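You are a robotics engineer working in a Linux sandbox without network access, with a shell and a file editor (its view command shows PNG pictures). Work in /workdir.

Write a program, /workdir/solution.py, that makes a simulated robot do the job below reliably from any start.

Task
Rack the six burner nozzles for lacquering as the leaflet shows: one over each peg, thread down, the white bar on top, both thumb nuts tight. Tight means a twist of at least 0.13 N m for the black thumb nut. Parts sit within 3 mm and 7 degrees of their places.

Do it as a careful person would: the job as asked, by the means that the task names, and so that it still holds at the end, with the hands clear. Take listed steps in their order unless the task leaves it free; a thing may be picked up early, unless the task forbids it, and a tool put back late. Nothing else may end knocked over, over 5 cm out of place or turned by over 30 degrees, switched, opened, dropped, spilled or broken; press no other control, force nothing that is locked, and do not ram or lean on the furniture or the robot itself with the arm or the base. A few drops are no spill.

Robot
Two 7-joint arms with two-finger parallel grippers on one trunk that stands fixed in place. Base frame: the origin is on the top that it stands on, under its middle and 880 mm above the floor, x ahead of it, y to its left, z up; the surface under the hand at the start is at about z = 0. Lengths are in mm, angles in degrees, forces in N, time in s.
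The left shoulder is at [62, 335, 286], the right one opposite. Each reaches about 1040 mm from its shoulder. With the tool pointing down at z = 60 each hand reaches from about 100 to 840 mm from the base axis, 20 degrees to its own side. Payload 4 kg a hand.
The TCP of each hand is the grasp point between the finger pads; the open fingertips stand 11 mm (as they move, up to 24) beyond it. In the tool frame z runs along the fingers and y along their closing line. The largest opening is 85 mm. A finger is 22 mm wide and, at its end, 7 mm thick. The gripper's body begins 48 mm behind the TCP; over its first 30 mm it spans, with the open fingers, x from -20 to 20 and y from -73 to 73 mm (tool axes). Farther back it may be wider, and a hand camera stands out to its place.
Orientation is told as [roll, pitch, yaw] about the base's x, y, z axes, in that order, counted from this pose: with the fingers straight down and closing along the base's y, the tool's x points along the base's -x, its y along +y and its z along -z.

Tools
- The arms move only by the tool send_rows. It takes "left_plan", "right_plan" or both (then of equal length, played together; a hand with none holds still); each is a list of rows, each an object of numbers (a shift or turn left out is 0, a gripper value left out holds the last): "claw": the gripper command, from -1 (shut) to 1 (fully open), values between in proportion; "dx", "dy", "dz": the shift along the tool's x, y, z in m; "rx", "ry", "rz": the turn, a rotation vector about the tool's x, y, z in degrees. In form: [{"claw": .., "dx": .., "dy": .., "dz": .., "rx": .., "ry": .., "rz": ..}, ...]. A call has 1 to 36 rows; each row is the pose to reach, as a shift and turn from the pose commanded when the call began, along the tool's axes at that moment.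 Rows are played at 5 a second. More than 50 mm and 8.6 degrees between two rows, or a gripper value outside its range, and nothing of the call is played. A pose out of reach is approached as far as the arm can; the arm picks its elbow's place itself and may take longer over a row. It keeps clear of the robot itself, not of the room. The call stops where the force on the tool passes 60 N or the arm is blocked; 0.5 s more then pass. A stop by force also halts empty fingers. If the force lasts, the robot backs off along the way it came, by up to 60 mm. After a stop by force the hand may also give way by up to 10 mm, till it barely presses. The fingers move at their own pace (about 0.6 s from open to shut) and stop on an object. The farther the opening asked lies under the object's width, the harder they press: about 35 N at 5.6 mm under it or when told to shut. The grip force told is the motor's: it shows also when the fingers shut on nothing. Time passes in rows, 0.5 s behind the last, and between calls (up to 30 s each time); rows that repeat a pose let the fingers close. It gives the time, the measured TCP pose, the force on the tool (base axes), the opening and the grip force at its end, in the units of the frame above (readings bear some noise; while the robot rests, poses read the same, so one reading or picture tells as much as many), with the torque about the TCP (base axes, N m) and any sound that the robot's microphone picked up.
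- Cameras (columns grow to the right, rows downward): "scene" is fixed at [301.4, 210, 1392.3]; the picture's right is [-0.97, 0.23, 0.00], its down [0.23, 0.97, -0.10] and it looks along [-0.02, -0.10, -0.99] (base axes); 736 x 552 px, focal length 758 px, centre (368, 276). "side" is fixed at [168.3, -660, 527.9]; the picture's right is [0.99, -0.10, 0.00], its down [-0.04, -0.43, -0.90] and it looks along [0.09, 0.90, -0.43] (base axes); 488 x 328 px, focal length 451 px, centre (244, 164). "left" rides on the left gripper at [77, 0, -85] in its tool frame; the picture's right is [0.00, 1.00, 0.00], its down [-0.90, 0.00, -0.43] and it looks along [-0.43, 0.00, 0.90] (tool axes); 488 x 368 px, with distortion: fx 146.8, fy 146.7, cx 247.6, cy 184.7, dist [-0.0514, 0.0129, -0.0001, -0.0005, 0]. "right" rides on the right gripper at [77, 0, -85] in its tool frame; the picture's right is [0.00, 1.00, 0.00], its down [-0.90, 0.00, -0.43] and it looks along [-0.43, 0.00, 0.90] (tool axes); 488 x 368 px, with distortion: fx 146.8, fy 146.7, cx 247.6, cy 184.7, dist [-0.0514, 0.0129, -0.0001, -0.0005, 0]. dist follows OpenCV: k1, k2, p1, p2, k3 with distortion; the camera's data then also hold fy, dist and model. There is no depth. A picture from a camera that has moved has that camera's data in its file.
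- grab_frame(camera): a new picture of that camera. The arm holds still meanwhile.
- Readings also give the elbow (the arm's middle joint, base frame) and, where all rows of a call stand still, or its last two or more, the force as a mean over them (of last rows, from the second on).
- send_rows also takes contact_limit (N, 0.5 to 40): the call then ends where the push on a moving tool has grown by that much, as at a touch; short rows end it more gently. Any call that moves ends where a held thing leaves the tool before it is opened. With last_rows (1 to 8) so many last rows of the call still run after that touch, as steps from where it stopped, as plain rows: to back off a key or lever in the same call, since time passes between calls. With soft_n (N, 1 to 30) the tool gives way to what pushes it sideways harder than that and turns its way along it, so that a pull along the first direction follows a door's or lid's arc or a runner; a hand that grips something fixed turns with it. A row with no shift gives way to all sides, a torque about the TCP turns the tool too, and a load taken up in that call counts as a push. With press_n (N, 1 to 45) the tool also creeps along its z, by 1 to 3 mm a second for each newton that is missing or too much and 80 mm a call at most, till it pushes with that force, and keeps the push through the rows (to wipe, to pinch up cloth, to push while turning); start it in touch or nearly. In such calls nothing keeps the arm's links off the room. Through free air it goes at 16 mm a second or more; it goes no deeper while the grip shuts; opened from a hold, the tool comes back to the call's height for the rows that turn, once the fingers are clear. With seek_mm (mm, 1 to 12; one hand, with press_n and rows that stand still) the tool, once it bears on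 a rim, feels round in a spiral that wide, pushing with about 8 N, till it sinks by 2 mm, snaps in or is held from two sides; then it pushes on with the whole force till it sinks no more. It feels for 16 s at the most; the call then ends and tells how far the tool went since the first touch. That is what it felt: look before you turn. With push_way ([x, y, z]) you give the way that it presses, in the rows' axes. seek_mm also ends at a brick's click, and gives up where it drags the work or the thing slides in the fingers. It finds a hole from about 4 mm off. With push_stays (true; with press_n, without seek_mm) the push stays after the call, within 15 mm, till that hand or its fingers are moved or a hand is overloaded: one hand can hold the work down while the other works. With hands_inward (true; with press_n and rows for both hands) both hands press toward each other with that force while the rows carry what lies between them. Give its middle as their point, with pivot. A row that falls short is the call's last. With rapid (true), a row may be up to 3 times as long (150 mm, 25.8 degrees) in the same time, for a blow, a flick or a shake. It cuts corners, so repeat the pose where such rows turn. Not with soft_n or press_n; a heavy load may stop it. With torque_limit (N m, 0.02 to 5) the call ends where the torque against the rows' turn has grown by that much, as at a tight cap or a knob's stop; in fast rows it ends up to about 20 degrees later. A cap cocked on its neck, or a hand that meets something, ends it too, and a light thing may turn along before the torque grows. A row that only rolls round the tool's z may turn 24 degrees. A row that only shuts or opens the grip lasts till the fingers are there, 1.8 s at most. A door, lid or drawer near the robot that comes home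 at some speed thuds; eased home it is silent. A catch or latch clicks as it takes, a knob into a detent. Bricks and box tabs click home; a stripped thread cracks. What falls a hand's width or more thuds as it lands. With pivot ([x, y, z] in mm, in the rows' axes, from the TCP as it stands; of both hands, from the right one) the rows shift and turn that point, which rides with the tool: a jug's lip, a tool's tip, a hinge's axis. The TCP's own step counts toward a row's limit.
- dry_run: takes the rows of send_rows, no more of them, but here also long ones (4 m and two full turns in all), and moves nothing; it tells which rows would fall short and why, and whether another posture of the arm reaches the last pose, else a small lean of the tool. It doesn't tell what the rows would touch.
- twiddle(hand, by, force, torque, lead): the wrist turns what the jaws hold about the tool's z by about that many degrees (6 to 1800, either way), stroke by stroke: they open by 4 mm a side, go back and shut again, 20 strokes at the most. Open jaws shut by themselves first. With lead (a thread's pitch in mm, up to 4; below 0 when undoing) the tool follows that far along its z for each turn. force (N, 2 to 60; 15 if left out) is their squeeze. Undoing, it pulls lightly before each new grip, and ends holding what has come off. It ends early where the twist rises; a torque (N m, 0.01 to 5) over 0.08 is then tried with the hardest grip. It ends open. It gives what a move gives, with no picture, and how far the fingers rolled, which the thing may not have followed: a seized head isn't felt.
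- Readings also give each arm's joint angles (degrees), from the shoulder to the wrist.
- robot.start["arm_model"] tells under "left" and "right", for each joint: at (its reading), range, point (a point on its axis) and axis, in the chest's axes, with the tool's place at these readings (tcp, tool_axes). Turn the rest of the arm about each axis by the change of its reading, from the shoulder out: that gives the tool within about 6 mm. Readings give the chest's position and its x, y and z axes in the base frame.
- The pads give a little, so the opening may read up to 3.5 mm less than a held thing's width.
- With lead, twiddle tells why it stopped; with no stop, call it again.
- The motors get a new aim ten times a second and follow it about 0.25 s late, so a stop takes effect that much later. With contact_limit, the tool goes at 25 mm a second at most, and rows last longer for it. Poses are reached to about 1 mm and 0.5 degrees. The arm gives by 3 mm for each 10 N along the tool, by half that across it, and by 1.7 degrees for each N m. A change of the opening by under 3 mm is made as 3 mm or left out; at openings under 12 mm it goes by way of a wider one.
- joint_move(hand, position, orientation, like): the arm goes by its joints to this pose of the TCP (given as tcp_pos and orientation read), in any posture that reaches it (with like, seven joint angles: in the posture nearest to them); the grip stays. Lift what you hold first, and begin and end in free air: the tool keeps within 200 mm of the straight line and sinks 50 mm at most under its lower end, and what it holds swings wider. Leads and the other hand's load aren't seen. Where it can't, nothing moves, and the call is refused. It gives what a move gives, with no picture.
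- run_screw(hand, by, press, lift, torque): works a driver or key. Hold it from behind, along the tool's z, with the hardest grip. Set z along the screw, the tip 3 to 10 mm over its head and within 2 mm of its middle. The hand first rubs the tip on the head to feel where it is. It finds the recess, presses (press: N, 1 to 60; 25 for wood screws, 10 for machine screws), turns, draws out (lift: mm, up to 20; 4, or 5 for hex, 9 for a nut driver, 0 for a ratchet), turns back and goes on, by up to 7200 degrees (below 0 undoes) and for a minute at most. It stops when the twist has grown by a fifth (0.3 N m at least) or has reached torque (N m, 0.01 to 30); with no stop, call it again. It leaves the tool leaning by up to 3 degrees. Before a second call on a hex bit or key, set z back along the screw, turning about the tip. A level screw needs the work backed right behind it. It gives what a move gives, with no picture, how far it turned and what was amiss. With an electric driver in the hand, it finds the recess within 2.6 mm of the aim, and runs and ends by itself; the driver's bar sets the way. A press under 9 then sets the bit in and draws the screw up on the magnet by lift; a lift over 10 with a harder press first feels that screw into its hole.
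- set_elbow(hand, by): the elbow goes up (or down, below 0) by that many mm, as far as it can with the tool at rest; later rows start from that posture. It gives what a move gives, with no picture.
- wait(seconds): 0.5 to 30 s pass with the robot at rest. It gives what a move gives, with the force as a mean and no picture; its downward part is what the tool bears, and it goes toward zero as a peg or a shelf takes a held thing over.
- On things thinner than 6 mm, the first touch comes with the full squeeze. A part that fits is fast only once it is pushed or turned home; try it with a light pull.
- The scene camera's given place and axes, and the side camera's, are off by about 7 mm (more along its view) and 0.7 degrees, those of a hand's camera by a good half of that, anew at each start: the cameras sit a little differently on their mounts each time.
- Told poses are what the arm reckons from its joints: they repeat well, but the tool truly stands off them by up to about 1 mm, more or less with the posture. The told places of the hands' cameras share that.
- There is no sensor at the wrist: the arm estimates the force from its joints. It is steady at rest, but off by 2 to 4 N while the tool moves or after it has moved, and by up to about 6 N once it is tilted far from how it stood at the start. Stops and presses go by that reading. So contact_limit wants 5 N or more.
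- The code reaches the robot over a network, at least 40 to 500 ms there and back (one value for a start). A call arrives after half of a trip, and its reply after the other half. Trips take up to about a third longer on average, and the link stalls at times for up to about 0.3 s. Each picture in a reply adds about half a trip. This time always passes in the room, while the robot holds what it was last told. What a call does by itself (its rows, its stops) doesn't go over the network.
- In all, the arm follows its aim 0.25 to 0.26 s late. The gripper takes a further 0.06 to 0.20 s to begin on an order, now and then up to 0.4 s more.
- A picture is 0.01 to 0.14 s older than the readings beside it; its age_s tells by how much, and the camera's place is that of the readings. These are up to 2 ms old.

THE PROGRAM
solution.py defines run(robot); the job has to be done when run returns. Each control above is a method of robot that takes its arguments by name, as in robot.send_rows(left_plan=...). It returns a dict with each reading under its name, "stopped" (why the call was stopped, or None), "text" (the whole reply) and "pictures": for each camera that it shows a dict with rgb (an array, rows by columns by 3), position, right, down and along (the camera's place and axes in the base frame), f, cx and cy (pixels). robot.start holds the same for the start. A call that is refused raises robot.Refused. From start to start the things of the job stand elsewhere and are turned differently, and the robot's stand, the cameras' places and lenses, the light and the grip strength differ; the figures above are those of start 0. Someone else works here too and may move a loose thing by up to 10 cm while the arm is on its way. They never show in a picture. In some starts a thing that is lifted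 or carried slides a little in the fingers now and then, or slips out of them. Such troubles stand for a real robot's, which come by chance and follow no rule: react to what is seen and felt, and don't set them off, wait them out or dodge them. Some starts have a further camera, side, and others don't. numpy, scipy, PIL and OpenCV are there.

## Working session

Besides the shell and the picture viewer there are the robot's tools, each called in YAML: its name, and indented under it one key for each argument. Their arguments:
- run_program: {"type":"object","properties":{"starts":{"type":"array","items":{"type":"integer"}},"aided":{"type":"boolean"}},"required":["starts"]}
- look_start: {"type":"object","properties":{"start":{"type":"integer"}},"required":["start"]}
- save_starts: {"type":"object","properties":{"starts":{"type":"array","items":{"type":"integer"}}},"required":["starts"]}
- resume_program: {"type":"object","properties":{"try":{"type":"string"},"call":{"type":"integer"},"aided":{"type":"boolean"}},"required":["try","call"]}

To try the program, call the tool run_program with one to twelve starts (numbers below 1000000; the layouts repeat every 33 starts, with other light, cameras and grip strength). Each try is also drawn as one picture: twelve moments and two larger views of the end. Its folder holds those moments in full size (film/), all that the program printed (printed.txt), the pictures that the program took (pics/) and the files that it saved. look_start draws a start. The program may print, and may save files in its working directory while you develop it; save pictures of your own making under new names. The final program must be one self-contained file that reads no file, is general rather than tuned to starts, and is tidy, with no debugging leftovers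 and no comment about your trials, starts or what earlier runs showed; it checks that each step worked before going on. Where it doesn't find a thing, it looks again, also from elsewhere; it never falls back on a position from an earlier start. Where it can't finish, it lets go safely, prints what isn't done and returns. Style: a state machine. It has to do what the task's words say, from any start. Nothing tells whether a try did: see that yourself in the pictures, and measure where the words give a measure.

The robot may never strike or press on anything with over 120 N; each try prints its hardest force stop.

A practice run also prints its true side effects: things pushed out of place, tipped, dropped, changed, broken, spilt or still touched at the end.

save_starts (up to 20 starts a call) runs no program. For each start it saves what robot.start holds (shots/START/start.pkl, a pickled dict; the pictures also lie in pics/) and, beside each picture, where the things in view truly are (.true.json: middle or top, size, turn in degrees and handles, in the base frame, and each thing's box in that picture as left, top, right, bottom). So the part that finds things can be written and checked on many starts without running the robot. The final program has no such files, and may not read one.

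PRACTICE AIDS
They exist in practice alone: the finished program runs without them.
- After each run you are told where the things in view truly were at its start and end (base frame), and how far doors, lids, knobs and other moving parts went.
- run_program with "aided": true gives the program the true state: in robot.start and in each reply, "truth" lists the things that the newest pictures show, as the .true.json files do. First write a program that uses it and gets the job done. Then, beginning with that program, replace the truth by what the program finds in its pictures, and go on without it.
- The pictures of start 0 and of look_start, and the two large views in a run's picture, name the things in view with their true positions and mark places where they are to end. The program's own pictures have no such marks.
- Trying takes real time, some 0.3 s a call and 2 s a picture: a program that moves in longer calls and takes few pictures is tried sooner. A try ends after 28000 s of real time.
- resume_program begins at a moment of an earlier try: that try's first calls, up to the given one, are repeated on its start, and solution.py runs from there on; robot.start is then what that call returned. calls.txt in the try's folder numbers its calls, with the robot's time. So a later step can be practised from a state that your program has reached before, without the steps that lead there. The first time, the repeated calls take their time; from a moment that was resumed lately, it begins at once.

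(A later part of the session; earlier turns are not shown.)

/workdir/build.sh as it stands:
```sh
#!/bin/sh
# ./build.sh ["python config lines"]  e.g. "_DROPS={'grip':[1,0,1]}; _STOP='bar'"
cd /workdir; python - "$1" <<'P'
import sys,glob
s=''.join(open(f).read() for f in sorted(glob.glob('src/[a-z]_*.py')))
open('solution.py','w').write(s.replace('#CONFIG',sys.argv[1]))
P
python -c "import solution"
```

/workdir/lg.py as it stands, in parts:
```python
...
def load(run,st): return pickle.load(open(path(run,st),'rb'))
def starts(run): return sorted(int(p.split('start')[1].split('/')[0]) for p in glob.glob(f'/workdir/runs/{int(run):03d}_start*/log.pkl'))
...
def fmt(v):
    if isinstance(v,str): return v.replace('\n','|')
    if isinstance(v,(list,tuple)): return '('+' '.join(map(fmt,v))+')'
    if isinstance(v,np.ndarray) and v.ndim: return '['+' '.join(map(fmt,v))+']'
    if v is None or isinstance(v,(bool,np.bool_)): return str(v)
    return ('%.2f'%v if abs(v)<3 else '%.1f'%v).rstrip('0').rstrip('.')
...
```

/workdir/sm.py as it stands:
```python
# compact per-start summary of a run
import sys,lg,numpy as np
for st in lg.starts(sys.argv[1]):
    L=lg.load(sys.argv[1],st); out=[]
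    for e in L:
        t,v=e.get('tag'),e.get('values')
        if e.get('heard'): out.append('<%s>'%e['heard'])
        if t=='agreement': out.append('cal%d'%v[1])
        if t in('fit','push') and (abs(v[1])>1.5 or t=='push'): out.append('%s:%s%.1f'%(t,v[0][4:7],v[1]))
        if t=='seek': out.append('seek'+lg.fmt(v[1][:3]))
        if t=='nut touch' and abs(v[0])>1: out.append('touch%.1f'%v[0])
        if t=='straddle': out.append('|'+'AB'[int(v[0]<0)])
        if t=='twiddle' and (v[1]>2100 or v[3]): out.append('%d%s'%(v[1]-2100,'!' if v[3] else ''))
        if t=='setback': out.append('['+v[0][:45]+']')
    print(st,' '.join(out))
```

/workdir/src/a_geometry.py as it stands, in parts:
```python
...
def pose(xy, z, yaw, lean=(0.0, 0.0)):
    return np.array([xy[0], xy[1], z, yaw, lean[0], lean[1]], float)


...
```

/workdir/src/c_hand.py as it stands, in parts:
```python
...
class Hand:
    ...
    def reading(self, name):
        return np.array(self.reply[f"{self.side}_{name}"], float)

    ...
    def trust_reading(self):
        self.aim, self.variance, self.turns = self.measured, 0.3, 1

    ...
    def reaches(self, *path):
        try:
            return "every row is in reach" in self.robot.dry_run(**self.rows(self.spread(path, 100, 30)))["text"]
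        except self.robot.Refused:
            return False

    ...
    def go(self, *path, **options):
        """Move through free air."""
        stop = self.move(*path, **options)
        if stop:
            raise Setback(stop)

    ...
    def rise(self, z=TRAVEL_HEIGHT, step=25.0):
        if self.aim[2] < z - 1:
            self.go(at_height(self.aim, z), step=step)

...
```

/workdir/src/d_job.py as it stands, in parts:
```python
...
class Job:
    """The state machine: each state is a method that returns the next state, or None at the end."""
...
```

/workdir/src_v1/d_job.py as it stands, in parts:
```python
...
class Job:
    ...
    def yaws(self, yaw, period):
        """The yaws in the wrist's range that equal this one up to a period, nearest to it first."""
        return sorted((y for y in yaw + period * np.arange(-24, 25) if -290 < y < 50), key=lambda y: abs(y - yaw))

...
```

run_program:
  starts: [83,51,42,57,58,60,61,62,63,64,65]
  aided: true

```text
start 83: the program ran to its end; ended at 1002 s after 435 calls; force stops 0; side effects: none; picture: runs/039_start83/film.png
truly, at the start (base frame, mm): steel lacquering rack middle [177.0, 341.0, 33.0], turned -81.0 degrees; burner nozzle middle [331.0, 319.0, 17.0], turned 101.0 degrees; burner nozzle middle [296.0, 297.0, 17.0], turned 156.0 degrees; burner nozzle middle [266.0, 250.0, 17.0], turned -60.0 degrees; burner nozzle middle [421.0, 269.0, 17.0], turned -67.0 degrees; burner nozzle middle [258.0, 298.0, 17.0], turned -149.0 degrees; burner nozzle middle [288.0, 213.0, 17.0], turned 148.0 degrees; white keeper bar middle [340.0, 387.0, 23.0], turned 9.0 degrees; black thumb nut middle [287.0, 433.0, 17.0], turned 99.0 degrees; black thumb nut middle [376.0, 447.0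, 17.0], turned 99.0 degrees; cleaner lid middle [308.0, 623.0, 223.0], turned -79.0 degrees; domed cap middle [370.0, 59.0, 25.0], turned -79.0 degrees; domed cap middle [376.0, 23.0, 25.0], turned -79.0 degrees; domed cap middle [364.0, 89.0, 26.0], turned -79.0 degrees; domed cap middle [374.0, -14.0, 24.0], turned -79.0 degrees; ultrasonic cleaner middle [308.0, 623.0, 105.0], turned -79.0 degrees
truly, at the end (base frame, mm): steel lacquering rack middle [179.0, 338.0, 33.0], turned -82.0 degrees; burner nozzle middle [177.0, 348.0, 28.0], turned 114.0 degrees; burner nozzle middle [181.0, 327.0, 28.0], turned 169.0 degrees; burner nozzle middle [184.0, 305.0, 28.0], turned -48.0 degrees; burner nozzle middle [171.0, 392.0, 28.0], turned -54.0 degrees; burner nozzle middle [187.0, 284.0, 28.0], turned -134.0 degrees; burner nozzle middle [174.0, 371.0, 28.0], turned 162.0 degrees; white keeper bar middle [178.0, 338.0, 48.0], turned 98.0 degrees; black thumb nut middle [190.0, 260.0, 60.0], turned 47.0 degrees; black thumb nut middle [168.0, 415.0, 60.0], turned -7.0 degrees; threaded pipe nipple middle [227.0, 194.0, 6.0], turned -62.0 degrees; threaded pipe nipple middle [238.0, 183.0, 6.0], turned -69.0 degrees; threaded pipe nipple middle [190.0, 170.0, 6.0], turned -66.0 degrees; threaded pipe nipple middle [197.0, 159.0, 6.0], turned -66.0 degrees; threaded pipe nipple middle [244.0, 171.0, 6.0], turned -70.0 degrees; threaded pipe nipple middle [205.0, 149.0, 6.0], turned -66.0 degrees
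truly, parts that move: clamp lever turns from 0 (shut) to 90 (open) degrees: 0 at the start, 0 to 0 on the way, 0 at the end; cleaner timer turns from 0 (shut) to 270 (open) degrees: 0 at the start, 0 to 0 on the way, 0 at the end
Done.

start 51: the program ran to its end; ended at 1313 s after 658 calls; force stops 0; side effects: none; picture: runs/039_start51/film.png
truly, at the start (base frame, mm): steel lacquering rack middle [178.0, 289.0, 33.0], turned -76.0 degrees; burner nozzle middle [284.0, 186.0, 17.0], turned -83.0 degrees; burner nozzle middle [293.0, 165.0, 17.0], turned -84.0 degrees; burner nozzle middle [279.0, 262.0, 17.0], turned 32.0 degrees; burner nozzle middle [295.0, 130.0, 17.0], turned -170.0 degrees; burner nozzle middle [331.0, 271.0, 17.0], turned 114.0 degrees; burner nozzle middle [415.0, 185.0, 17.0], turned 149.0 degrees; white keeper bar middle [334.0, 346.0, 23.0], turned 6.0 degrees; black thumb nut middle [284.0, 394.0, 17.0], turned 96.0 degrees; black thumb nut middle [373.0, 403.0, 17.0], turned 96.0 degrees; cleaner lid middle [333.0, 582.0, 223.0], turned -84.0 degrees; ultrasonic cleaner middle [333.0, 582.0, 105.0], turned -84.0 degrees; domed cap middle [342.0, 44.0, 26.0], turned -84.0 degrees; domed cap middle [345.0, 14.0, 25.0], turned -84.0 degrees; domed cap middle [347.0, -22.0, 25.0], turned -84.0 degrees; air chamber middle [380.0, 71.0, 21.0], turned -117.0 degrees
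truly, at the end (base frame, mm): steel lacquering rack middle [179.0, 289.0, 33.0], turned -76.0 degrees; burner nozzle middle [187.0, 256.0, 28.0], turned -83.0 degrees; burner nozzle middle [177.0, 299.0, 28.0], turned -117.0 degrees; burner nozzle middle [192.0, 235.0, 28.0], turned 32.0 degrees; burner nozzle middle [172.0, 320.0, 28.0], turned -158.0 degrees; burner nozzle middle [182.0, 278.0, 28.0], turned 127.0 degrees; burner nozzle middle [166.0, 342.0, 28.0], turned 161.0 degrees; white keeper bar middle [179.0, 289.0, 48.0], turned 104.0 degrees; black thumb nut middle [198.0, 213.0, 60.0], turned 58.0 degrees; black thumb nut middle [161.0, 364.0, 60.0], turned -5.0 degrees; threaded pipe nipple middle [215.0, 162.0, 6.0], turned -67.0 degrees; threaded pipe nipple middle [225.0, 149.0, 6.0], turned -74.0 degrees; threaded pipe nipple middle [175.0, 141.0, 6.0], turned -71.0 degrees; threaded pipe nipple middle [230.0, 137.0, 6.0], turned -75.0 degrees; threaded pipe nipple middle [181.0, 129.0, 6.0], turned -71.0 degrees; threaded pipe nipple middle [233.0, 125.0, 6.0], turned -75.0 degrees
truly, parts that move: cleaner timer turns from 0 (shut) to 270 (open) degrees: 0 at the start, 0 to 0 on the way, 0 at the end
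place_nozzle: a peg is out of reach
run_nut_down: a pose was out of reach
run_nut_down: a pose was out of reach
tighten_nut: a nut on its stud is out of reach
Done.

start 42: the program ran to its end; ended at 1035 s after 411 calls; force stops 0; side effects: none; picture: runs/039_start42/film.png
truly, at the start (base frame, mm): steel lacquering rack middle [194.0, 261.0, 33.0], turned -84.0 degrees; burner nozzle middle [428.0, 107.0, 17.0], turned 174.0 degrees; burner nozzle middle [426.0, 226.0, 17.0], turned -117.0 degrees; burner nozzle middle [303.0, 242.0, 17.0], turned 81.0 degrees; burner nozzle middle [144.0, 177.0, 17.0], turned -97.0 degrees; burner nozzle middle [451.0, 149.0, 17.0], turned -42.0 degrees; burner nozzle middle [467.0, 42.0, 17.0], turned -13.0 degrees; white keeper bar middle [336.0, 315.0, 23.0], turned 7.0 degrees; black thumb nut middle [285.0, 362.0, 17.0], turned 97.0 degrees; black thumb nut middle [375.0, 373.0, 17.0], turned 97.0 degrees; cleaner lid middle [332.0, 551.0, 223.0], turned -83.0 degrees; ultrasonic cleaner plug middle [623.0, 625.0, 170.0], turned -83.0 degrees; air chamber middle [385.0, 41.0, 21.0], turned -116.0 degrees; domed cap middle [348.0, 14.0, 26.0], turned -83.0 degrees; air chamber middle [381.0, 84.0, 21.0], turned -28.0 degrees; air chamber middle [375.0, 120.0, 21.0], turned 9.0 degrees
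truly, at the end (base frame, mm): steel lacquering rack middle [195.0, 262.0, 33.0], turned -85.0 degrees; burner nozzle middle [192.0, 294.0, 28.0], turned 173.0 degrees; burner nozzle middle [196.0, 250.0, 28.0], turned -118.0 degrees; burner nozzle middle [198.0, 228.0, 28.0], turned 80.0 degrees; burner nozzle middle [194.0, 272.0, 28.0], turned 17.0 degrees; burner nozzle middle [190.0, 316.0, 28.0], turned 53.0 degrees; white keeper bar middle [194.0, 261.0, 48.0], turned -85.0 degrees; black thumb nut middle [188.0, 339.0, 60.0], turned -18.0 degrees; black thumb nut middle [202.0, 184.0, 60.0], turned 41.0 degrees; threaded pipe nipple middle [219.0, 130.0, 6.0], turned -66.0 degrees; threaded pipe nipple middle [229.0, 117.0, 6.0], turned -74.0 degrees; threaded pipe nipple middle [180.0, 108.0, 6.0], turned -70.0 degrees; threaded pipe nipple middle [234.0, 106.0, 6.0], turned -74.0 degrees; threaded pipe nipple middle [186.0, 97.0, 6.0], turned -70.0 degrees; threaded pipe nipple middle [238.0, 93.0, 6.0], turned -74.0 degrees; threaded pipe nipple middle [193.0, 86.0, 6.0], turned -70.0 degrees
truly, parts that move: cleaner timer turns from 0 (shut) to 270 (open) degrees: 0 at the start, 0 to 0 on the way, 0 at the end
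Done.

start 57: the program ran to its end; ended at 1096 s after 383 calls; force stops 0; side effects: none; picture: runs/039_start57/film.png
truly, at the start (base frame, mm): steel lacquering rack middle [193.0, 191.0, 33.0], turned -85.0 degrees; burner nozzle middle [269.0, 144.0, 17.0], turned -94.0 degrees; burner nozzle middle [293.0, 84.0, 17.0], turned -18.0 degrees; burner nozzle middle [327.0, 15.0, 17.0], turned -67.0 degrees; burner nozzle middle [463.0, 50.0, 17.0], turned 3.0 degrees; burner nozzle middle [445.0, 118.0, 17.0], turned -10.0 degrees; burner nozzle middle [360.0, -32.0, 17.0], turned -93.0 degrees; white keeper bar middle [337.0, 224.0, 23.0], turned 5.0 degrees; black thumb nut middle [288.0, 273.0, 17.0], turned 95.0 degrees; black thumb nut middle [378.0, 281.0, 17.0], turned 95.0 degrees; cleaner lid middle [339.0, 467.0, 223.0], turned -81.0 degrees; ultrasonic cleaner plug middle [627.0, 551.0, 170.0], turned -81.0 degrees; air chamber middle [397.0, 38.0, 21.0], turned 11.0 degrees; air chamber middle [405.0, 2.0, 21.0], turned -26.0 degrees; air chamber middle [386.0, 78.0, 21.0], turned -153.0 degrees; air chamber middle [411.0, -41.0, 21.0], turned -114.0 degrees
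truly, at the end (base frame, mm): steel lacquering rack middle [193.0, 189.0, 33.0], turned -85.0 degrees; burner nozzle middle [198.0, 135.0, 28.0], turned -95.0 degrees; burner nozzle middle [196.0, 157.0, 28.0], turned -19.0 degrees; burner nozzle middle [194.0, 178.0, 28.0], turned -52.0 degrees; burner nozzle middle [188.0, 244.0, 28.0], turned -60.0 degrees; burner nozzle middle [192.0, 200.0, 28.0], turned -10.0 degrees; burner nozzle middle [190.0, 222.0, 28.0], turned -63.0 degrees; white keeper bar middle [192.0, 190.0, 48.0], turned -85.0 degrees; black thumb nut middle [200.0, 112.0, 60.0], turned 43.0 degrees; black thumb nut middle [186.0, 267.0, 60.0], turned -16.0 degrees; threaded pipe nipple middle [241.0, 42.0, 6.0], turned -64.0 degrees; threaded pipe nipple middle [203.0, 19.0, 6.0], turned -68.0 degrees; threaded pipe nipple middle [252.0, 30.0, 6.0], turned -72.0 degrees; threaded pipe nipple middle [210.0, 8.0, 6.0], turned -68.0 degrees; threaded pipe nipple middle [258.0, 18.0, 6.0], turned -72.0 degrees; threaded pipe nipple middle [217.0, -3.0, 6.0], turned -68.0 degrees
truly, parts that move: cleaner timer turns from 0 (shut) to 270 (open) degrees: 0 at the start, 0 to 0 on the way, 0 at the end
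Done.

start 58: the program ran to its end; ended at 916 s after 376 calls; force stops 0; side effects: none; picture: runs/039_start58/film.png
truly, at the start (base frame, mm): steel lacquering rack middle [259.0, 66.0, 33.0], turned -97.0 degrees; burner nozzle middle [407.0, 9.0, 17.0], turned -76.0 degrees; burner nozzle middle [202.0, 58.0, 17.0], turned -57.0 degrees; burner nozzle middle [492.0, -3.0, 17.0], turned 107.0 degrees; burner nozzle middle [480.0, -165.0, 17.0], turned -120.0 degrees; burner nozzle middle [466.0, -106.0, 17.0], turned -103.0 degrees; burner nozzle middle [311.0, -17.0, 17.0], turned 145.0 degrees; white keeper bar middle [413.0, 78.0, 23.0], turned -7.0 degrees; black thumb nut middle [375.0, 136.0, 17.0], turned 83.0 degrees; black thumb nut middle [464.0, 125.0, 17.0], turned 83.0 degrees; cleaner lid middle [464.0, 308.0, 223.0], turned -97.0 degrees; ultrasonic cleaner middle [464.0, 308.0, 105.0], turned -97.0 degrees; cleaner timer middle [359.0, 248.0, 61.0], turned to 0.0 degrees (shut 0.0, open 270.0); nozzle rack leaflet middle [610.0, -110.0, 115.0], turned -97.0 degrees; air chamber middle [397.0, -200.0, 21.0], turned -130.0 degrees; 19 mm spanner middle [653.0, -352.0, 399.0], turned 161.0 degrees
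truly, at the end (base frame, mm): steel lacquering rack middle [259.0, 66.0, 33.0], turned -97.0 degrees; burner nozzle middle [257.0, 54.0, 28.0], turned -76.0 degrees; burner nozzle middle [252.0, 11.0, 28.0], turned -56.0 degrees; burner nozzle middle [260.0, 76.0, 28.0], turned 106.0 degrees; burner nozzle middle [265.0, 120.0, 28.0], turned -75.0 degrees; burner nozzle middle [262.0, 98.0, 28.0], turned -103.0 degrees; burner nozzle middle [255.0, 32.0, 28.0], turned 144.0 degrees; white keeper bar middle [258.0, 65.0, 48.0], turned -97.0 degrees; black thumb nut middle [268.0, 143.0, 60.0], turned -31.0 degrees; black thumb nut middle [250.0, -12.0, 60.0], turned 55.0 degrees; threaded pipe nipple middle [256.0, -75.0, 6.0], turned -79.0 degrees; threaded pipe nipple middle [263.0, -90.0, 6.0], turned -87.0 degrees; threaded pipe nipple middle [213.0, -87.0, 6.0], turned -83.0 degrees; threaded pipe nipple middle [265.0, -102.0, 6.0], turned -87.0 degrees; threaded pipe nipple middle [217.0, -100.0, 6.0], turned -84.0 degrees; threaded pipe nipple middle [266.0, -115.0, 6.0], turned -87.0 degrees
truly, parts that move: cleaner timer turns from 0 (shut) to 270 (open) degrees: 0 at the start, 0 to 0 on the way, 0 at the end
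Done.

start 60: the program ran to its end; ended at 1048 s after 392 calls; force stops 0; side effects: none; picture: runs/039_start60/film.png
truly, at the start (base frame, mm): steel lacquering rack middle [228.0, 157.0, 33.0], turned -88.0 degrees; burner nozzle middle [310.0, 57.0, 17.0], turned -15.0 degrees; burner nozzle middle [450.0, 88.0, 17.0], turned 64.0 degrees; burner nozzle middle [167.0, 132.0, 17.0], turned -79.0 degrees; burner nozzle middle [303.0, 127.0, 17.0], turned -157.0 degrees; burner nozzle middle [343.0, 103.0, 17.0], turned -119.0 degrees; burner nozzle middle [390.0, 123.0, 17.0], turned -157.0 degrees; white keeper bar middle [379.0, 185.0, 23.0], turned 0.0 degrees; black thumb nut middle [334.0, 238.0, 17.0], turned 90.0 degrees; black thumb nut middle [424.0, 239.0, 17.0], turned 90.0 degrees; cleaner lid middle [401.0, 421.0, 223.0], turned -90.0 degrees; ultrasonic cleaner middle [401.0, 421.0, 105.0], turned -90.0 degrees; air chamber middle [396.0, -12.0, 21.0], turned 2.0 degrees; air chamber middle [391.0, 30.0, 21.0], turned -162.0 degrees; air chamber middle [399.0, -49.0, 21.0], turned -35.0 degrees; air chamber middle [390.0, 68.0, 21.0], turned -82.0 degrees
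truly, at the end (base frame, mm): steel lacquering rack middle [228.0, 156.0, 33.0], turned -88.0 degrees; burner nozzle middle [227.0, 168.0, 28.0], turned -16.0 degrees; burner nozzle middle [226.0, 211.0, 28.0], turned 63.0 degrees; burner nozzle middle [230.0, 101.0, 28.0], turned -79.0 degrees; burner nozzle middle [229.0, 123.0, 28.0], turned -157.0 degrees; burner nozzle middle [228.0, 145.0, 28.0], turned -119.0 degrees; burner nozzle middle [227.0, 189.0, 28.0], turned -157.0 degrees; white keeper bar middle [228.0, 156.0, 48.0], turned -88.0 degrees; black thumb nut middle [231.0, 78.0, 60.0], turned 35.0 degrees; black thumb nut middle [225.0, 234.0, 60.0], turned -31.0 degrees; threaded pipe nipple middle [242.0, 14.0, 6.0], turned -72.0 degrees; threaded pipe nipple middle [251.0, 1.0, 6.0], turned -80.0 degrees; threaded pipe nipple middle [201.0, -3.0, 6.0], turned -76.0 degrees; threaded pipe nipple middle [255.0, -11.0, 6.0], turned -80.0 degrees; threaded pipe nipple middle [206.0, -15.0, 6.0], turned -77.0 degrees; threaded pipe nipple middle [257.0, -24.0, 6.0], turned -80.0 degrees
truly, parts that move: cleaner timer turns from 0 (shut) to 270 (open) degrees: 0 at the start, 0 to 0 on the way, 0 at the end
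Done.

start 61: the program ran to its end; ended at 940 s after 377 calls; force stops 0; side effects: none; picture: runs/039_start61/film.png
truly, at the start (base frame, mm): steel lacquering rack middle [216.0, 69.0, 33.0], turned -92.0 degrees; burner nozzle middle [305.0, 10.0, 17.0], turned 168.0 degrees; burner nozzle middle [142.0, -50.0, 17.0], turned 12.0 degrees; burner nozzle middle [357.0, 17.0, 17.0], turned 156.0 degrees; burner nozzle middle [293.0, -111.0, 17.0], turned -81.0 degrees; burner nozzle middle [452.0, -30.0, 17.0], turned 164.0 degrees; burner nozzle middle [429.0, -93.0, 17.0], turned 180.0 degrees; white keeper bar middle [363.0, 81.0, 23.0], turned 0.0 degrees; black thumb nut middle [318.0, 134.0, 17.0], turned 90.0 degrees; black thumb nut middle [408.0, 134.0, 17.0], turned 90.0 degrees; cleaner lid middle [391.0, 320.0, 223.0], turned -92.0 degrees; ultrasonic cleaner middle [391.0, 320.0, 105.0], turned -92.0 degrees; ultrasonic cleaner plug middle [690.0, 348.0, 170.0], turned -92.0 degrees; 17 mm spanner middle [641.0, -95.0, 408.0], turned 165.0 degrees; ultrasonic cleaner cord middle [604.0, 355.0, 30.0]; cleaner timer middle [291.0, 252.0, 61.0], turned to 0.0 degrees (shut 0.0, open 270.0)
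truly, at the end (base frame, mm): steel lacquering rack middle [217.0, 68.0, 33.0], turned -93.0 degrees; burner nozzle middle [214.0, 13.0, 28.0], turned 167.0 degrees; burner nozzle middle [215.0, 35.0, 28.0], turned 12.0 degrees; burner nozzle middle [216.0, 56.0, 28.0], turned 154.0 degrees; burner nozzle middle [217.0, 79.0, 28.0], turned -37.0 degrees; burner nozzle middle [218.0, 101.0, 28.0], turned 88.0 degrees; burner nozzle middle [219.0, 123.0, 28.0], turned 180.0 degrees; white keeper bar middle [216.0, 67.0, 48.0], turned -93.0 degrees; black thumb nut middle [213.0, -10.0, 60.0], turned 71.0 degrees; black thumb nut middle [221.0, 146.0, 60.0], turned -16.0 degrees; threaded pipe nipple middle [215.0, -79.0, 6.0], turned -75.0 degrees; threaded pipe nipple middle [223.0, -93.0, 6.0], turned -82.0 degrees; threaded pipe nipple middle [173.0, -95.0, 6.0], turned -79.0 degrees; threaded pipe nipple middle [226.0, -105.0, 6.0], turned -83.0 degrees; domed cap middle [330.0, -52.0, 15.0], turned -173.0 degrees; threaded pipe nipple middle [177.0, -107.0, 6.0], turned -79.0 degrees
truly, parts that move: cleaner timer turns from 0 (shut) to 270 (open) degrees: 0 at the start, 0 to 0 on the way, 0 at the end
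Done.

start 62: the program ran to its end; ended at 885 s after 367 calls; force stops 0; side effects: none; picture: runs/039_start62/film.png
truly, at the start (base frame, mm): steel lacquering rack middle [252.0, 114.0, 33.0], turned -111.0 degrees; burner nozzle middle [342.0, 61.0, 17.0], turned -25.0 degrees; burner nozzle middle [315.0, 25.0, 17.0], turned -159.0 degrees; burner nozzle middle [471.0, -59.0, 17.0], turned 139.0 degrees; burner nozzle middle [447.0, -112.0, 17.0], turned 111.0 degrees; burner nozzle middle [452.0, 31.0, 17.0], turned 4.0 degrees; burner nozzle middle [405.0, 42.0, 17.0], turned 142.0 degrees; white keeper bar middle [414.0, 118.0, 23.0], turned -9.0 degrees; black thumb nut middle [378.0, 178.0, 17.0], turned 81.0 degrees; black thumb nut middle [467.0, 163.0, 17.0], turned 81.0 degrees; cleaner lid middle [476.0, 343.0, 223.0], turned -99.0 degrees; ultrasonic cleaner middle [476.0, 343.0, 105.0], turned -99.0 degrees; lid middle [490.0, 548.0, 164.0], turned -99.0 degrees; cleaner timer middle [369.0, 288.0, 61.0], turned to 0.0 degrees (shut 0.0, open 270.0); bottle of cleaning concentrate middle [490.0, 548.0, 84.0], turned -99.0 degrees; ultrasonic cleaner plug middle [777.0, 334.0, 170.0], turned -99.0 degrees
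truly, at the end (base frame, mm): steel lacquering rack middle [252.0, 114.0, 33.0], turned -112.0 degrees; burner nozzle middle [232.0, 63.0, 28.0], turned -41.0 degrees; burner nozzle middle [240.0, 83.0, 28.0], turned -159.0 degrees; burner nozzle middle [264.0, 144.0, 28.0], turned 138.0 degrees; burner nozzle middle [272.0, 164.0, 28.0], turned 111.0 degrees; burner nozzle middle [257.0, 124.0, 28.0], turned 3.0 degrees; burner nozzle middle [248.0, 104.0, 28.0], turned 142.0 degrees; white keeper bar middle [252.0, 113.0, 48.0], turned -112.0 degrees; black thumb nut middle [224.0, 41.0, 60.0], turned 26.0 degrees; black thumb nut middle [281.0, 186.0, 60.0], turned -40.0 degrees; threaded pipe nipple middle [252.0, -31.0, 6.0], turned -82.0 degrees; threaded pipe nipple middle [208.0, -41.0, 6.0], turned -86.0 degrees; threaded pipe nipple middle [258.0, -46.0, 6.0], turned -90.0 degrees; threaded pipe nipple middle [211.0, -54.0, 6.0], turned -86.0 degrees; threaded pipe nipple middle [260.0, -59.0, 6.0], turned -90.0 degrees; threaded pipe nipple middle [215.0, -66.0, 6.0], turned -86.0 degrees
truly, parts that move: cleaner timer turns from 0 (shut) to 270 (open) degrees: 0 at the start, 0 to 0 on the way, 0 at the end
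Done.

start 63: the program ran to its end; ended at 1468 s after 779 calls; force stops 0; side effects: none; picture: runs/039_start63/film.png
truly, at the start (base frame, mm): steel lacquering rack middle [226.0, 144.0, 33.0], turned -88.0 degrees; burner nozzle middle [343.0, 111.0, 17.0], turned -73.0 degrees; burner nozzle middle [459.0, 50.0, 17.0], turned -99.0 degrees; burner nozzle middle [397.0, 130.0, 17.0], turned -144.0 degrees; burner nozzle middle [315.0, 20.0, 17.0], turned 58.0 degrees; burner nozzle middle [453.0, 9.0, 17.0], turned -142.0 degrees; burner nozzle middle [302.0, 54.0, 17.0], turned -84.0 degrees; white keeper bar middle [379.0, 190.0, 23.0], turned 4.0 degrees; black thumb nut middle [330.0, 239.0, 17.0], turned 94.0 degrees; black thumb nut middle [420.0, 246.0, 17.0], turned 94.0 degrees; cleaner lid middle [386.0, 426.0, 223.0], turned -86.0 degrees; ultrasonic cleaner middle [386.0, 426.0, 105.0], turned -86.0 degrees; ultrasonic cleaner plug middle [680.0, 486.0, 170.0], turned -86.0 degrees; cleaner timer middle [293.0, 347.0, 61.0], turned to 0.0 degrees (shut 0.0, open 270.0); lid middle [352.0, 629.0, 164.0], turned -86.0 degrees; 17 mm spanner middle [679.0, 40.0, 408.0], turned 171.0 degrees
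truly, at the end (base frame, mm): steel lacquering rack middle [225.0, 143.0, 33.0], turned -88.0 degrees; burner nozzle middle [226.0, 110.0, 28.0], turned -73.0 degrees; burner nozzle middle [224.0, 176.0, 28.0], turned 26.0 degrees; burner nozzle middle [223.0, 198.0, 28.0], turned 153.0 degrees; burner nozzle middle [226.0, 132.0, 28.0], turned 57.0 degrees; burner nozzle middle [225.0, 154.0, 28.0], turned -143.0 degrees; burner nozzle middle [227.0, 89.0, 28.0], turned -85.0 degrees; white keeper bar middle [225.0, 143.0, 48.0], turned -88.0 degrees; black thumb nut middle [228.0, 65.0, 60.0], turned 40.0 degrees; black thumb nut middle [223.0, 221.0, 60.0], turned -7.0 degrees; threaded pipe nipple middle [253.0, 10.0, 6.0], turned -69.0 degrees; threaded pipe nipple middle [263.0, -3.0, 6.0], turned -76.0 degrees; threaded pipe nipple middle [213.0, -10.0, 6.0], turned -73.0 degrees; threaded pipe nipple middle [219.0, -21.0, 6.0], turned -75.0 degrees; threaded pipe nipple middle [267.0, -15.0, 6.0], turned -77.0 degrees; threaded pipe nipple middle [225.0, -32.0, 6.0], turned -71.0 degrees
truly, parts that move: cleaner timer turns from 0 (shut) to 270 (open) degrees: 0 at the start, 0 to 0 on the way, 0 at the end
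place_nozzle: the held thing left the tool
place_nozzle: the held thing left the tool
tighten_nut: it turns too hard, or the strokes slip, at about 0.17 N m
Done.

start 64: the program ran to its end; ended at 847 s after 367 calls; force stops 0; side effects: none; picture: runs/039_start64/film.png
truly, at the start (base frame, mm): steel lacquering rack middle [239.0, 120.0, 33.0], turned -87.0 degrees; burner nozzle middle [469.0, 60.0, 17.0], turned -57.0 degrees; burner nozzle middle [415.0, 91.0, 17.0], turned -4.0 degrees; burner nozzle middle [178.0, 136.0, 17.0], turned -5.0 degrees; burner nozzle middle [324.0, 89.0, 17.0], turned -131.0 degrees; burner nozzle middle [468.0, 100.0, 17.0], turned 87.0 degrees; burner nozzle middle [367.0, -79.0, 17.0], turned -89.0 degrees; white keeper bar middle [389.0, 158.0, 23.0], turned 3.0 degrees; black thumb nut middle [341.0, 208.0, 17.0], turned 93.0 degrees; black thumb nut middle [431.0, 213.0, 17.0], turned 93.0 degrees; cleaner lid middle [400.0, 393.0, 223.0], turned -87.0 degrees; 17 mm spanner middle [686.0, 3.0, 408.0], turned 170.0 degrees; nozzle rack leaflet middle [607.0, 6.0, 115.0], turned -87.0 degrees; lid middle [369.0, 597.0, 164.0], turned -87.0 degrees; 19 mm spanner middle [698.0, -225.0, 399.0], turned 171.0 degrees; ultrasonic cleaner plug middle [695.0, 449.0, 170.0], turned -87.0 degrees
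truly, at the end (base frame, mm): steel lacquering rack middle [239.0, 118.0, 33.0], turned -87.0 degrees; burner nozzle middle [236.0, 173.0, 28.0], turned -57.0 degrees; burner nozzle middle [239.0, 107.0, 28.0], turned -4.0 degrees; burner nozzle middle [240.0, 85.0, 28.0], turned -131.0 degrees; burner nozzle middle [238.0, 130.0, 28.0], turned 87.0 degrees; burner nozzle middle [237.0, 151.0, 28.0], turned -89.0 degrees; white keeper bar middle [238.0, 118.0, 48.0], turned -87.0 degrees; black thumb nut middle [235.0, 196.0, 60.0], turned -25.0 degrees; black thumb nut middle [242.0, 40.0, 60.0], turned 39.0 degrees; threaded pipe nipple middle [260.0, -20.0, 6.0], turned -70.0 degrees; threaded pipe nipple middle [270.0, -33.0, 6.0], turned -77.0 degrees; threaded pipe nipple middle [220.0, -39.0, 6.0], turned -74.0 degrees; threaded pipe nipple middle [274.0, -45.0, 6.0], turned -78.0 degrees; threaded pipe nipple middle [225.0, -51.0, 6.0], turned -74.0 degrees; threaded pipe nipple middle [277.0, -58.0, 6.0], turned -78.0 degrees; threaded pipe nipple middle [232.0, -62.0, 6.0], turned -74.0 degrees
truly, parts that move: cleaner timer turns from 0 (shut) to 270 (open) degrees: 0 at the start, 0 to 0 on the way, 0 at the end
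Done.

start 65: the program ran to its end; ended at 838 s after 361 calls; force stops 0; side effects: none; picture: runs/039_start65/film.png
truly, at the start (base frame, mm): steel lacquering rack middle [223.0, 163.0, 33.0], turned -80.0 degrees; burner nozzle middle [306.0, 140.0, 17.0], turned 92.0 degrees; burner nozzle middle [329.0, 36.0, 17.0], turned -53.0 degrees; burner nozzle middle [363.0, 146.0, 17.0], turned 25.0 degrees; burner nozzle middle [467.0, 43.0, 17.0], turned 141.0 degrees; burner nozzle middle [451.0, 91.0, 17.0], turned -1.0 degrees; burner nozzle middle [180.0, 78.0, 17.0], turned 38.0 degrees; white keeper bar middle [360.0, 213.0, 23.0], turned 9.0 degrees; black thumb nut middle [307.0, 258.0, 17.0], turned 99.0 degrees; black thumb nut middle [395.0, 272.0, 17.0], turned 99.0 degrees; cleaner lid middle [351.0, 454.0, 223.0], turned -80.0 degrees; ultrasonic cleaner plug middle [638.0, 544.0, 170.0], turned -80.0 degrees; lid middle [297.0, 653.0, 164.0], turned -80.0 degrees; ultrasonic cleaner middle [351.0, 454.0, 105.0], turned -80.0 degrees; ultrasonic cleaner cord middle [553.0, 532.0, 30.0]; bottle of cleaning concentrate middle [297.0, 653.0, 84.0], turned -80.0 degrees
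truly, at the end (base frame, mm): steel lacquering rack middle [223.0, 163.0, 33.0], turned -81.0 degrees; burner nozzle middle [232.0, 109.0, 28.0], turned 92.0 degrees; burner nozzle middle [221.0, 174.0, 28.0], turned -53.0 degrees; burner nozzle middle [225.0, 153.0, 28.0], turned 25.0 degrees; burner nozzle middle [214.0, 217.0, 28.0], turned 145.0 degrees; burner nozzle middle [217.0, 196.0, 28.0], turned -1.0 degrees; burner nozzle middle [229.0, 130.0, 28.0], turned 38.0 degrees; white keeper bar middle [222.0, 163.0, 48.0], turned -81.0 degrees; black thumb nut middle [236.0, 86.0, 60.0], turned 38.0 degrees; black thumb nut middle [210.0, 240.0, 60.0], turned -11.0 degrees; threaded pipe nipple middle [260.0, 27.0, 6.0], turned -63.0 degrees; threaded pipe nipple middle [271.0, 15.0, 6.0], turned -71.0 degrees; threaded pipe nipple middle [222.0, 4.0, 6.0], turned -67.0 degrees; threaded pipe nipple middle [277.0, 4.0, 6.0], turned -71.0 degrees; threaded pipe nipple middle [229.0, -7.0, 6.0], turned -67.0 degrees; threaded pipe nipple middle [281.0, -8.0, 6.0], turned -71.0 degrees
truly, parts that move: cleaner timer turns from 0 (shut) to 270 (open) degrees: 0 at the start, 0 to 0 on the way, 0 at the end
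Done.
```

```bash
cd /workdir; python sm.py 39 | cut -c1-330; python - <<'E'
import lg,numpy as np
for st in (42,64):
    L=lg.load(39,st); G=[e for e in L if e['call']=='grab_frame']
    print(st,[sum(t['name']=='burner nozzle' for t in e['truth']) for e in G[-12:]])
    e=[e for e in G if sum(t['name']=='burner nozzle' for t in e['truth'])==6][-1]; print([(t['centre'],t['tilt']) for t in e['truth'] if t['name']=='burner nozzle'])
for st in lg.starts(39):
    L=lg.load(39,st); print(st,max(e.get('right_grasp_force',0) for e in L),end='; ')
L=lg.load(39,63)
print([(e['kw']['by'],e['kw']['torque'],e['fingers rolled'],e['stopped']) for e in L if e['call']=='twiddle' and e['stopped']])
L=lg.load(39,51)
for i,e in enumerate(L):
    if e.get('tag') in('shift','straddle'): print(i,e['tag'],lg.fmt(e['values']))
    if e.get('tag')=='setback':
        r=[x for x in L[:i] if 'right_joint angles' in x][-1]; print(i,e['values'][0],r['right_joint angles'],r['right_tcp_pos'],lg.fmt([x for x in L[:i] if x.get('tag')=='rack'][-1]['values'][0]))
        p=[x for x in L[:i] if x['call']!='note'][-1]; print('   ',[l[:200] for l in p['text'].split('\n') if 'short' in l or 'reach' in l])
E
```

```text
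42 cal28 |A fit:nut5.5 seek[-0.41 -0.9 -0.1] |B |B 112! 132 152 |A 48! 68 88 |B 154! 156! 158! |A 90! 101! 121
51 cal28 [a peg is out of reach] fit:bar5.9 |A [a pose was out of reach] |B [a pose was out of reach] [a nut on its stud is out of reach] |B 120 122! 142 143! |A 65! 85 105 |B 144! 145! 147! |A 106! 108! 110!
57 cal33 |A |B |B 120 122! 142 162 |A 120 122! 124! 144 |B 164! 184 186! |A 145! 146! 166
58 cal19 |A |B |B 120 147! 149! 151! |A 62! 82 83! |B 151! 153! 153! |A 83! 84! 85!
60 cal23 |A |B |B 104! 124 125! |A 47! 67 68! |B 127! 129! 130! |A 79! 81! 82! |B 130! 132! 133! |A 82! 83! 85!
61 cal32 fit:noz5.3 |A |B |B 120 137! 157 177 |A 120 122! 142 162 |B 179! 199 219 |A 164! 184 204
62 cal21 |A |B |B 97! 117 119! |A 47! 67 87 |B 119! 120! 121! |A 88! 89! 109
63 cal37 [stopped in row 5 (right hand): the held thing] [stopped in row 5 (right hand): the held thing] |A |B |B [it turns too hard, or the strokes slip, at ab] |B 2! 22 42 |A 120 122! 142 162 |B 64! 84 104 |A 175! 195 215 |B 106! 126 146 |A 227! 247 267 |B 147! 167 187 |A 267! 287 307
64 cal21 fit:bar2.1 |A |B |B 120 148! 168 188 |A 120 120! 121! 141 |B 189! 209 211! |A 141! 161 181
65 cal27 |A |B |B 104! 124 126! |A 48! 68 88 |B 127! 128! 129! |A 89! 91! 92!
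83 cal19 fit:noz3.5 fit:bar1.9 |A |B |B 120 149! 169 189 |A 120 122! 142 162 |B 191! 211 231 |A 164! 184 204
42 [6, 6, 6, 6, 6, 6, 6, 6, 6, 6, 6, 6]
[([192.0, 294.0, 28.0], 0), ([196.0, 250.0, 28.0], 0), ([198.0, 228.0, 28.0], 0), ([200.0, 207.0, 28.0], 0), ([194.0, 272.0, 28.0], 0), ([190.0, 316.0, 28.0], 0)]
64 [6, 6, 6, 6, 6, 6, 6, 6, 6, 6, 6, 6]
[([236.0, 173.0, 28.0], 0), ([239.0, 107.0, 28.0], 0), ([241.0, 63.0, 28.0], 0), ([240.0, 85.0, 28.0], 0), ([238.0, 130.0, 28.0], 0), ([237.0, 151.0, 28.0], 0)]
42 33.7; 51 31.4; 57 26.4; 58 39.5; 60 42.4; 61 30.8; 62 44.5; 63 24.6; 64 29.3; 65 42.5; 83 28.5; [(120.0, 0.18, 80.0, 'it turns too hard, or the strokes slip, at about 0.17 N m'), (120.0, 0.18, 2.0, 'the twist at the wrist rose to the torque asked for'), (120.0, 0.18, 2.0, 'the twist at the wrist rose to the torque asked for'), (120.0, 0.18, 22.0, 'the twist at the wrist rose to the torque asked for'), (120.0, 0.18, 13.0, 'the twist at the wrist rose to the torque asked for'), (120.0, 0.18, 2.0, 'the twist at the wrist rose to the torque asked for'), (120.0, 0.18, 12.0, 'the twist at the wrist rose to the torque asked for'), (120.0, 0.18, 1.0, 'the twist at the wrist rose to the torque asked for'), (120.0, 0.18, 0.0, 'the twist at the wrist rose to the torque asked for')]
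111 shift ([177.4 288.8 -75.7] [20 0 -16] 25.6 25.6 5.4)
227 a peg is out of reach [57.6, 53.2, 5.3, 60.1, -4.5, 67.0, 37.8] [414.7, 185.1, 103.8] [193.9 290.4 -89.3]
    ['right hand would fall short: row 5 (row 5: the arm would meet the other arm; short by 5.0 mm and 0.0 degrees; another posture of the arm reaches the last pose)']
282 shift ([194.3 290.4 -89.2] [8 -8 0] 17.1 12.8 8.7)
414 straddle (78 [199.8 207.3 88.5 -20 0 0] 120)
526 a pose was out of reach [79.6, 67.9, 4.7, 26.4, -4.2, 85.7, -56.3] [197.8, 360.7, 110.5] [197.9 285 -89]
    ['right hand out of reach, approached as far as the arm can: row 10 (row 10: the arm would meet the other arm; short by 3.0 mm and 1.0 degrees)']
551 straddle (-78 [196.6 362.7 88.5 -160 0 -0] 120)
607 a pose was out of reach [79.0, 68.7, 1.5, 25.5, -1.4, 85.6, -58.6] [196.6, 363.2, 105.4] [198.1 284.7 -89]
    ['right hand out of reach, approached as far as the arm can: row 2 (row 2: the arm would meet the other arm; short by 5.0 mm and 0.0 degrees)']
716 a nut on its stud is out of reach [66.8, 44.1, -15.3, 77.6, 11.9, 59.9, 7.3] [199.8, 208.0, 123.5] [198.7 284.2 -89.4]
    ['right hand would fall short: row 6 (row 6: the arm would meet the other arm; short by 4.0 mm and 0.0 degrees; another posture of the arm reaches the last pose)']
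723 shift ([198.8 284.2 -89.3] [8 -8 0] 25.5 15.5 13.2)
758 straddle (-78 [200.7 357.5 82.7 -160 0 -0] 120)
781 straddle (78 [204.1 201.5 82.7 -20 0 0] 120)
812 straddle (-78 [200.7 357.5 82.5 -160 0 -0] 120)
832 straddle (78 [204.1 201.5 82.5 -20 0 0] 120)
```

View /workdir/runs/039_start64/film.png

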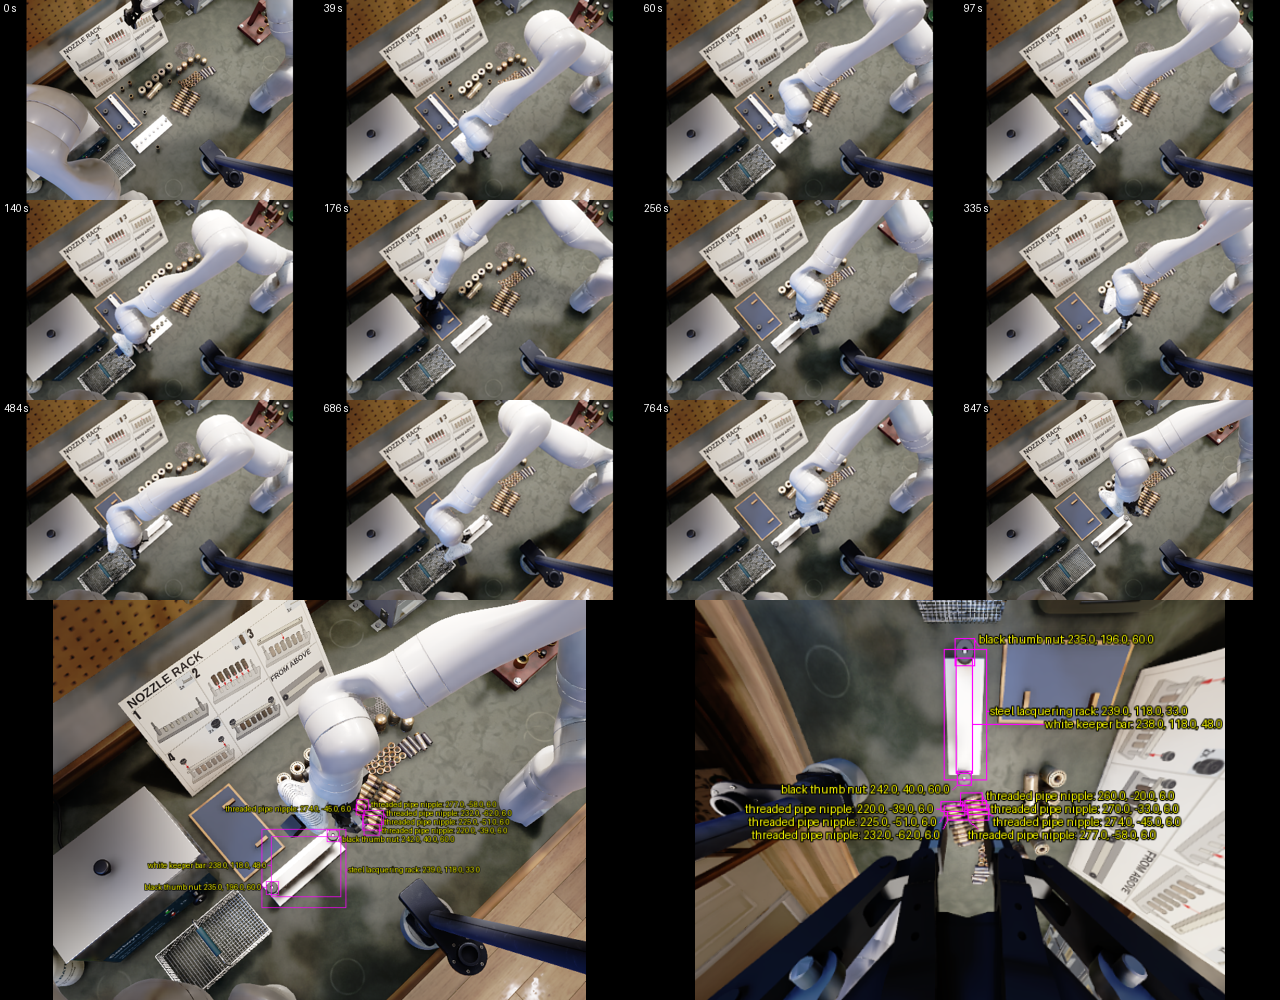

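save_starts:
  starts: [51,50,83]

```text
shots/51: start.pkl, pics/000_scene.true.json, pics/000_right.true.json, pics/000_left.true.json, pics/000_side.true.json
shots/50: start.pkl, pics/000_scene.true.json, pics/000_right.true.json, pics/000_left.true.json, pics/000_side.true.json
shots/83: start.pkl, pics/000_scene.true.json, pics/000_right.true.json, pics/000_left.true.json, pics/000_side.true.json
```

```bash
cd /workdir && python - <<'E'
import pickle,numpy as np,lg
for s in (0,17,18,50,51,83):
    d=pickle.load(open(f'shots/{s}/start.pkl','rb')); m=d['arm_model']
    J=lambda k:(m[k]['joints'] if 'joints' in m[k] else m[k])
    print(s,d['chest position'],[J(k)[1]['point'] for k in('left','right')],d['left_joint angles'][:3])
for run,st in ((39,51),(39,83),(36,50),(35,18),(28,18)):
    L=lg.load(run,st); print(run,st,[e for e in L if 'left_joint angles' in e][-1]['left_joint angles'][:3], 'refusals',sum('other arm' in e.get('text','') for e in L))
    P=[(np.hypot(e['right_tcp_pos'][0]-60,e['right_tcp_pos'][1]-330),e['right_tcp_pos'],e['right_orientation'][2],e['right_joint angles'][:3]) for e in L if 'right_tcp_pos' in e and 100<e['right_tcp_pos'][2]<130 and abs(e['right_orientation'][1])<3]
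    print('  ',min(P))
E
```

```text
Traceback (most recent call last):
  File "<stdin>", line 5, in <module>
KeyError: 1
```

```bash
cd /workdir && python - <<'E'
import pickle,numpy as np,lg
for s in (0,17,18,50,51,83):
    d=pickle.load(open(f'shots/{s}/start.pkl','rb')); m=d['arm_model']
    def J(k):
        j=m[k].get('joints',m[k]); j=list(j.values()) if isinstance(j,dict) else j
        return [x['point'] for x in j if isinstance(x,dict) and 'point' in x][:2]
    print(s,d['chest position'],J('left'),J('right'),d['left_joint angles'][:3])
for run,st in ((39,51),(39,83),(36,50),(35,18),(28,18)):
    L=lg.load(run,st); print(run,st,[e for e in L if 'left_joint angles' in e][-1]['left_joint angles'][:3], 'refusals',sum('other arm' in e.get('text','') for e in L))
    P=[(round(np.hypot(e['right_tcp_pos'][0]-60,e['right_tcp_pos'][1]-330)),e['right_tcp_pos'],e['right_orientation'][2],e['right_joint angles'][:3]) for e in L if 'right_tcp_pos' in e and 100<e['right_tcp_pos'][2]<130 and abs(e['right_orientation'][1])<3]
    print('  ',min(P))
E
```

```text
0 [0.0, 0.1, 285.8] [] [] [24.1, 20.6, 56.4]
17 [0.2, 0.0, 285.8] [] [] [0.6, 11.4, 31.8]
18 [0.0, 0.0, 285.8] [] [] [-24.0, 11.1, 17.9]
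50 [0.1, 0.1, 285.7] [] [] [-38.6, 25.6, 2.8]
51 [0.2, -0.0, 285.6] [] [] [16.1, 13.9, 48.6]
83 [0.0, -0.1, 285.8] [] [] [-16.8, 7.4, 23.0]
39 51 [-30.6, 18.3, 67.5] refusals 136
   (133, [193.3, 323.8, 104.8], -89.0, [80.4, 59.9, 6.1])
39 83 [-44.1, 13.3, 44.3] refusals 9
   (128, [183.0, 295.9, 104.6], -81.1, [72.3, 56.1, -16.3])
36 50 [-61.1, 11.9, 21.3] refusals 54
   (125, [185.4, 327.7, 114.6], -88.8, [81.3, 59.7, 6.7])
35 18 [-48.2, 12.8, 38.5] refusals 688
   (125, [183.8, 346.8, 114.4], -86.4, [73.6, 65.5, -24.1])
28 18 [-48.3, 12.8, 38.3] refusals 18
   (128, [182.1, 367.4, 109.7], -160.0, [80.0, 69.8, 1.1])
```

```bash
cd /workdir && python - <<'E'
import pickle,numpy as np,lg
print(str(pickle.load(open('shots/51/start.pkl','rb'))['arm_model'])[:700])
def find(d,key):
    if isinstance(d,dict):
        if key in d: yield d[key]
        for v in d.values(): yield from find(v,key)
    elif isinstance(d,list):
        for v in d: yield from find(v,key)
for s in (0,17,18,50,51,83):
    m=pickle.load(open(f'shots/{s}/start.pkl','rb'))['arm_model']
    print(s,[np.array(list(find(m[k],'point'))).reshape(-1,3)[0].tolist() for k in('left','right')])
E
```

```text
{'left': {'at': [16.07, 13.93, 48.6, 96.44, -10.84, 74.55, -145.39], 'range': [[-175.0, 175.0], [-126.0, 126.0], [-175.0, 175.0], [2.0, 145.0], [-175.0, 175.0], [-117.0, 117.0], [-175.0, 175.0]], 'point': [[60.0, 330.0, -128.3], [61.5, 335.2, 0.0], [111.9, 327.3, 204.2], [163.9, 307.9, 407.3], [332.5, 416.6, 350.5], [416.7, 474.4, 322.2], [416.8, 474.1, 154.7]], 'axis': [[0.0, 0.0, -1.0], [0.2769, 0.9609, 0.0], [0.2313, -0.0667, 0.9706], [-0.5164, 0.8371, 0.1806], [0.7933, 0.5471, -0.2671], [-0.5678, 0.8231, -0.0007], [-0.0001, -0.0009, -1.0]], 'slides': [False, False, False, False, False, False, False], 'tcp':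 [416.7, 474.0, 12.7], 'tool_axes': [[-1.0, 0.0002, 0.0001], [0.0002, 1.0, -0.0009
0 [[60.0, 330.0, -128.3], [60.0, -330.0, -128.3]]
17 [[60.0, 330.0, -128.3], [60.0, -330.0, -128.3]]
18 [[60.0, 330.0, -128.3], [60.0, -330.0, -128.3]]
50 [[60.0, 330.0, -128.3], [60.0, -330.0, -128.3]]
51 [[60.0, 330.0, -128.3], [60.0, -330.0, -128.3]]
83 [[60.0, 330.0, -128.3], [60.0, -330.0, -128.3]]
```

```bash
cd /workdir && cat > cfg_scan.txt <<'E'
def _scan(self):
    h,o=self.hand,self.other
    h.rise(280); h.go(pose((300,200),280,-86)); h.go(pose((260,280),125,-86))
    def limit(y,yaws,zs):
        lo,hi=156,220
        for _ in range(5):
            m=(lo+hi)/2
            if h.reaches(pose((240,y-20),zs[0],yaws[0]),pose((m,y),zs[0],yaws[0]),*[pose((m,y),zs[1],w) for w in yaws]): hi=m
            else: lo=m
        return round(hi)
    for xy,like in ((None,None),((150,720),[-50,12,35,77,-5,92,-135]),((150,720),[-65,11,15,77,-3,92,-135]),((110,660),[-50,4,33,88,0,90,-135]),((110,650),[-25,2,56,88,0,90,-135]),((90,640),[0,-2,80,88,0,90,-135]),((20,650),[30,-12,110,88,10,90,-135])):
        if like:
            o.go(pose(xy,400,40))
            try: o.reply=o.robot.joint_move(hand='left',position=[*xy,400],orientation=[0,0,40],like=like); o.trust_reading()
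            except Exception as e: print('refused',e)
        print(xy,o.reading('elbow'),o.reading('joint angles')[:3],limit(300,[-86],(115,55)),limit(345,[-86],(115,55)),limit(345,[-86],(100,55)),limit(368,[-20,-140],(110,75)),limit(368,[-160,-280],(110,75)))
Job.choose_step=_scan
E
./build.sh "$(cat cfg_scan.txt)"
```

```text
(no output)
```

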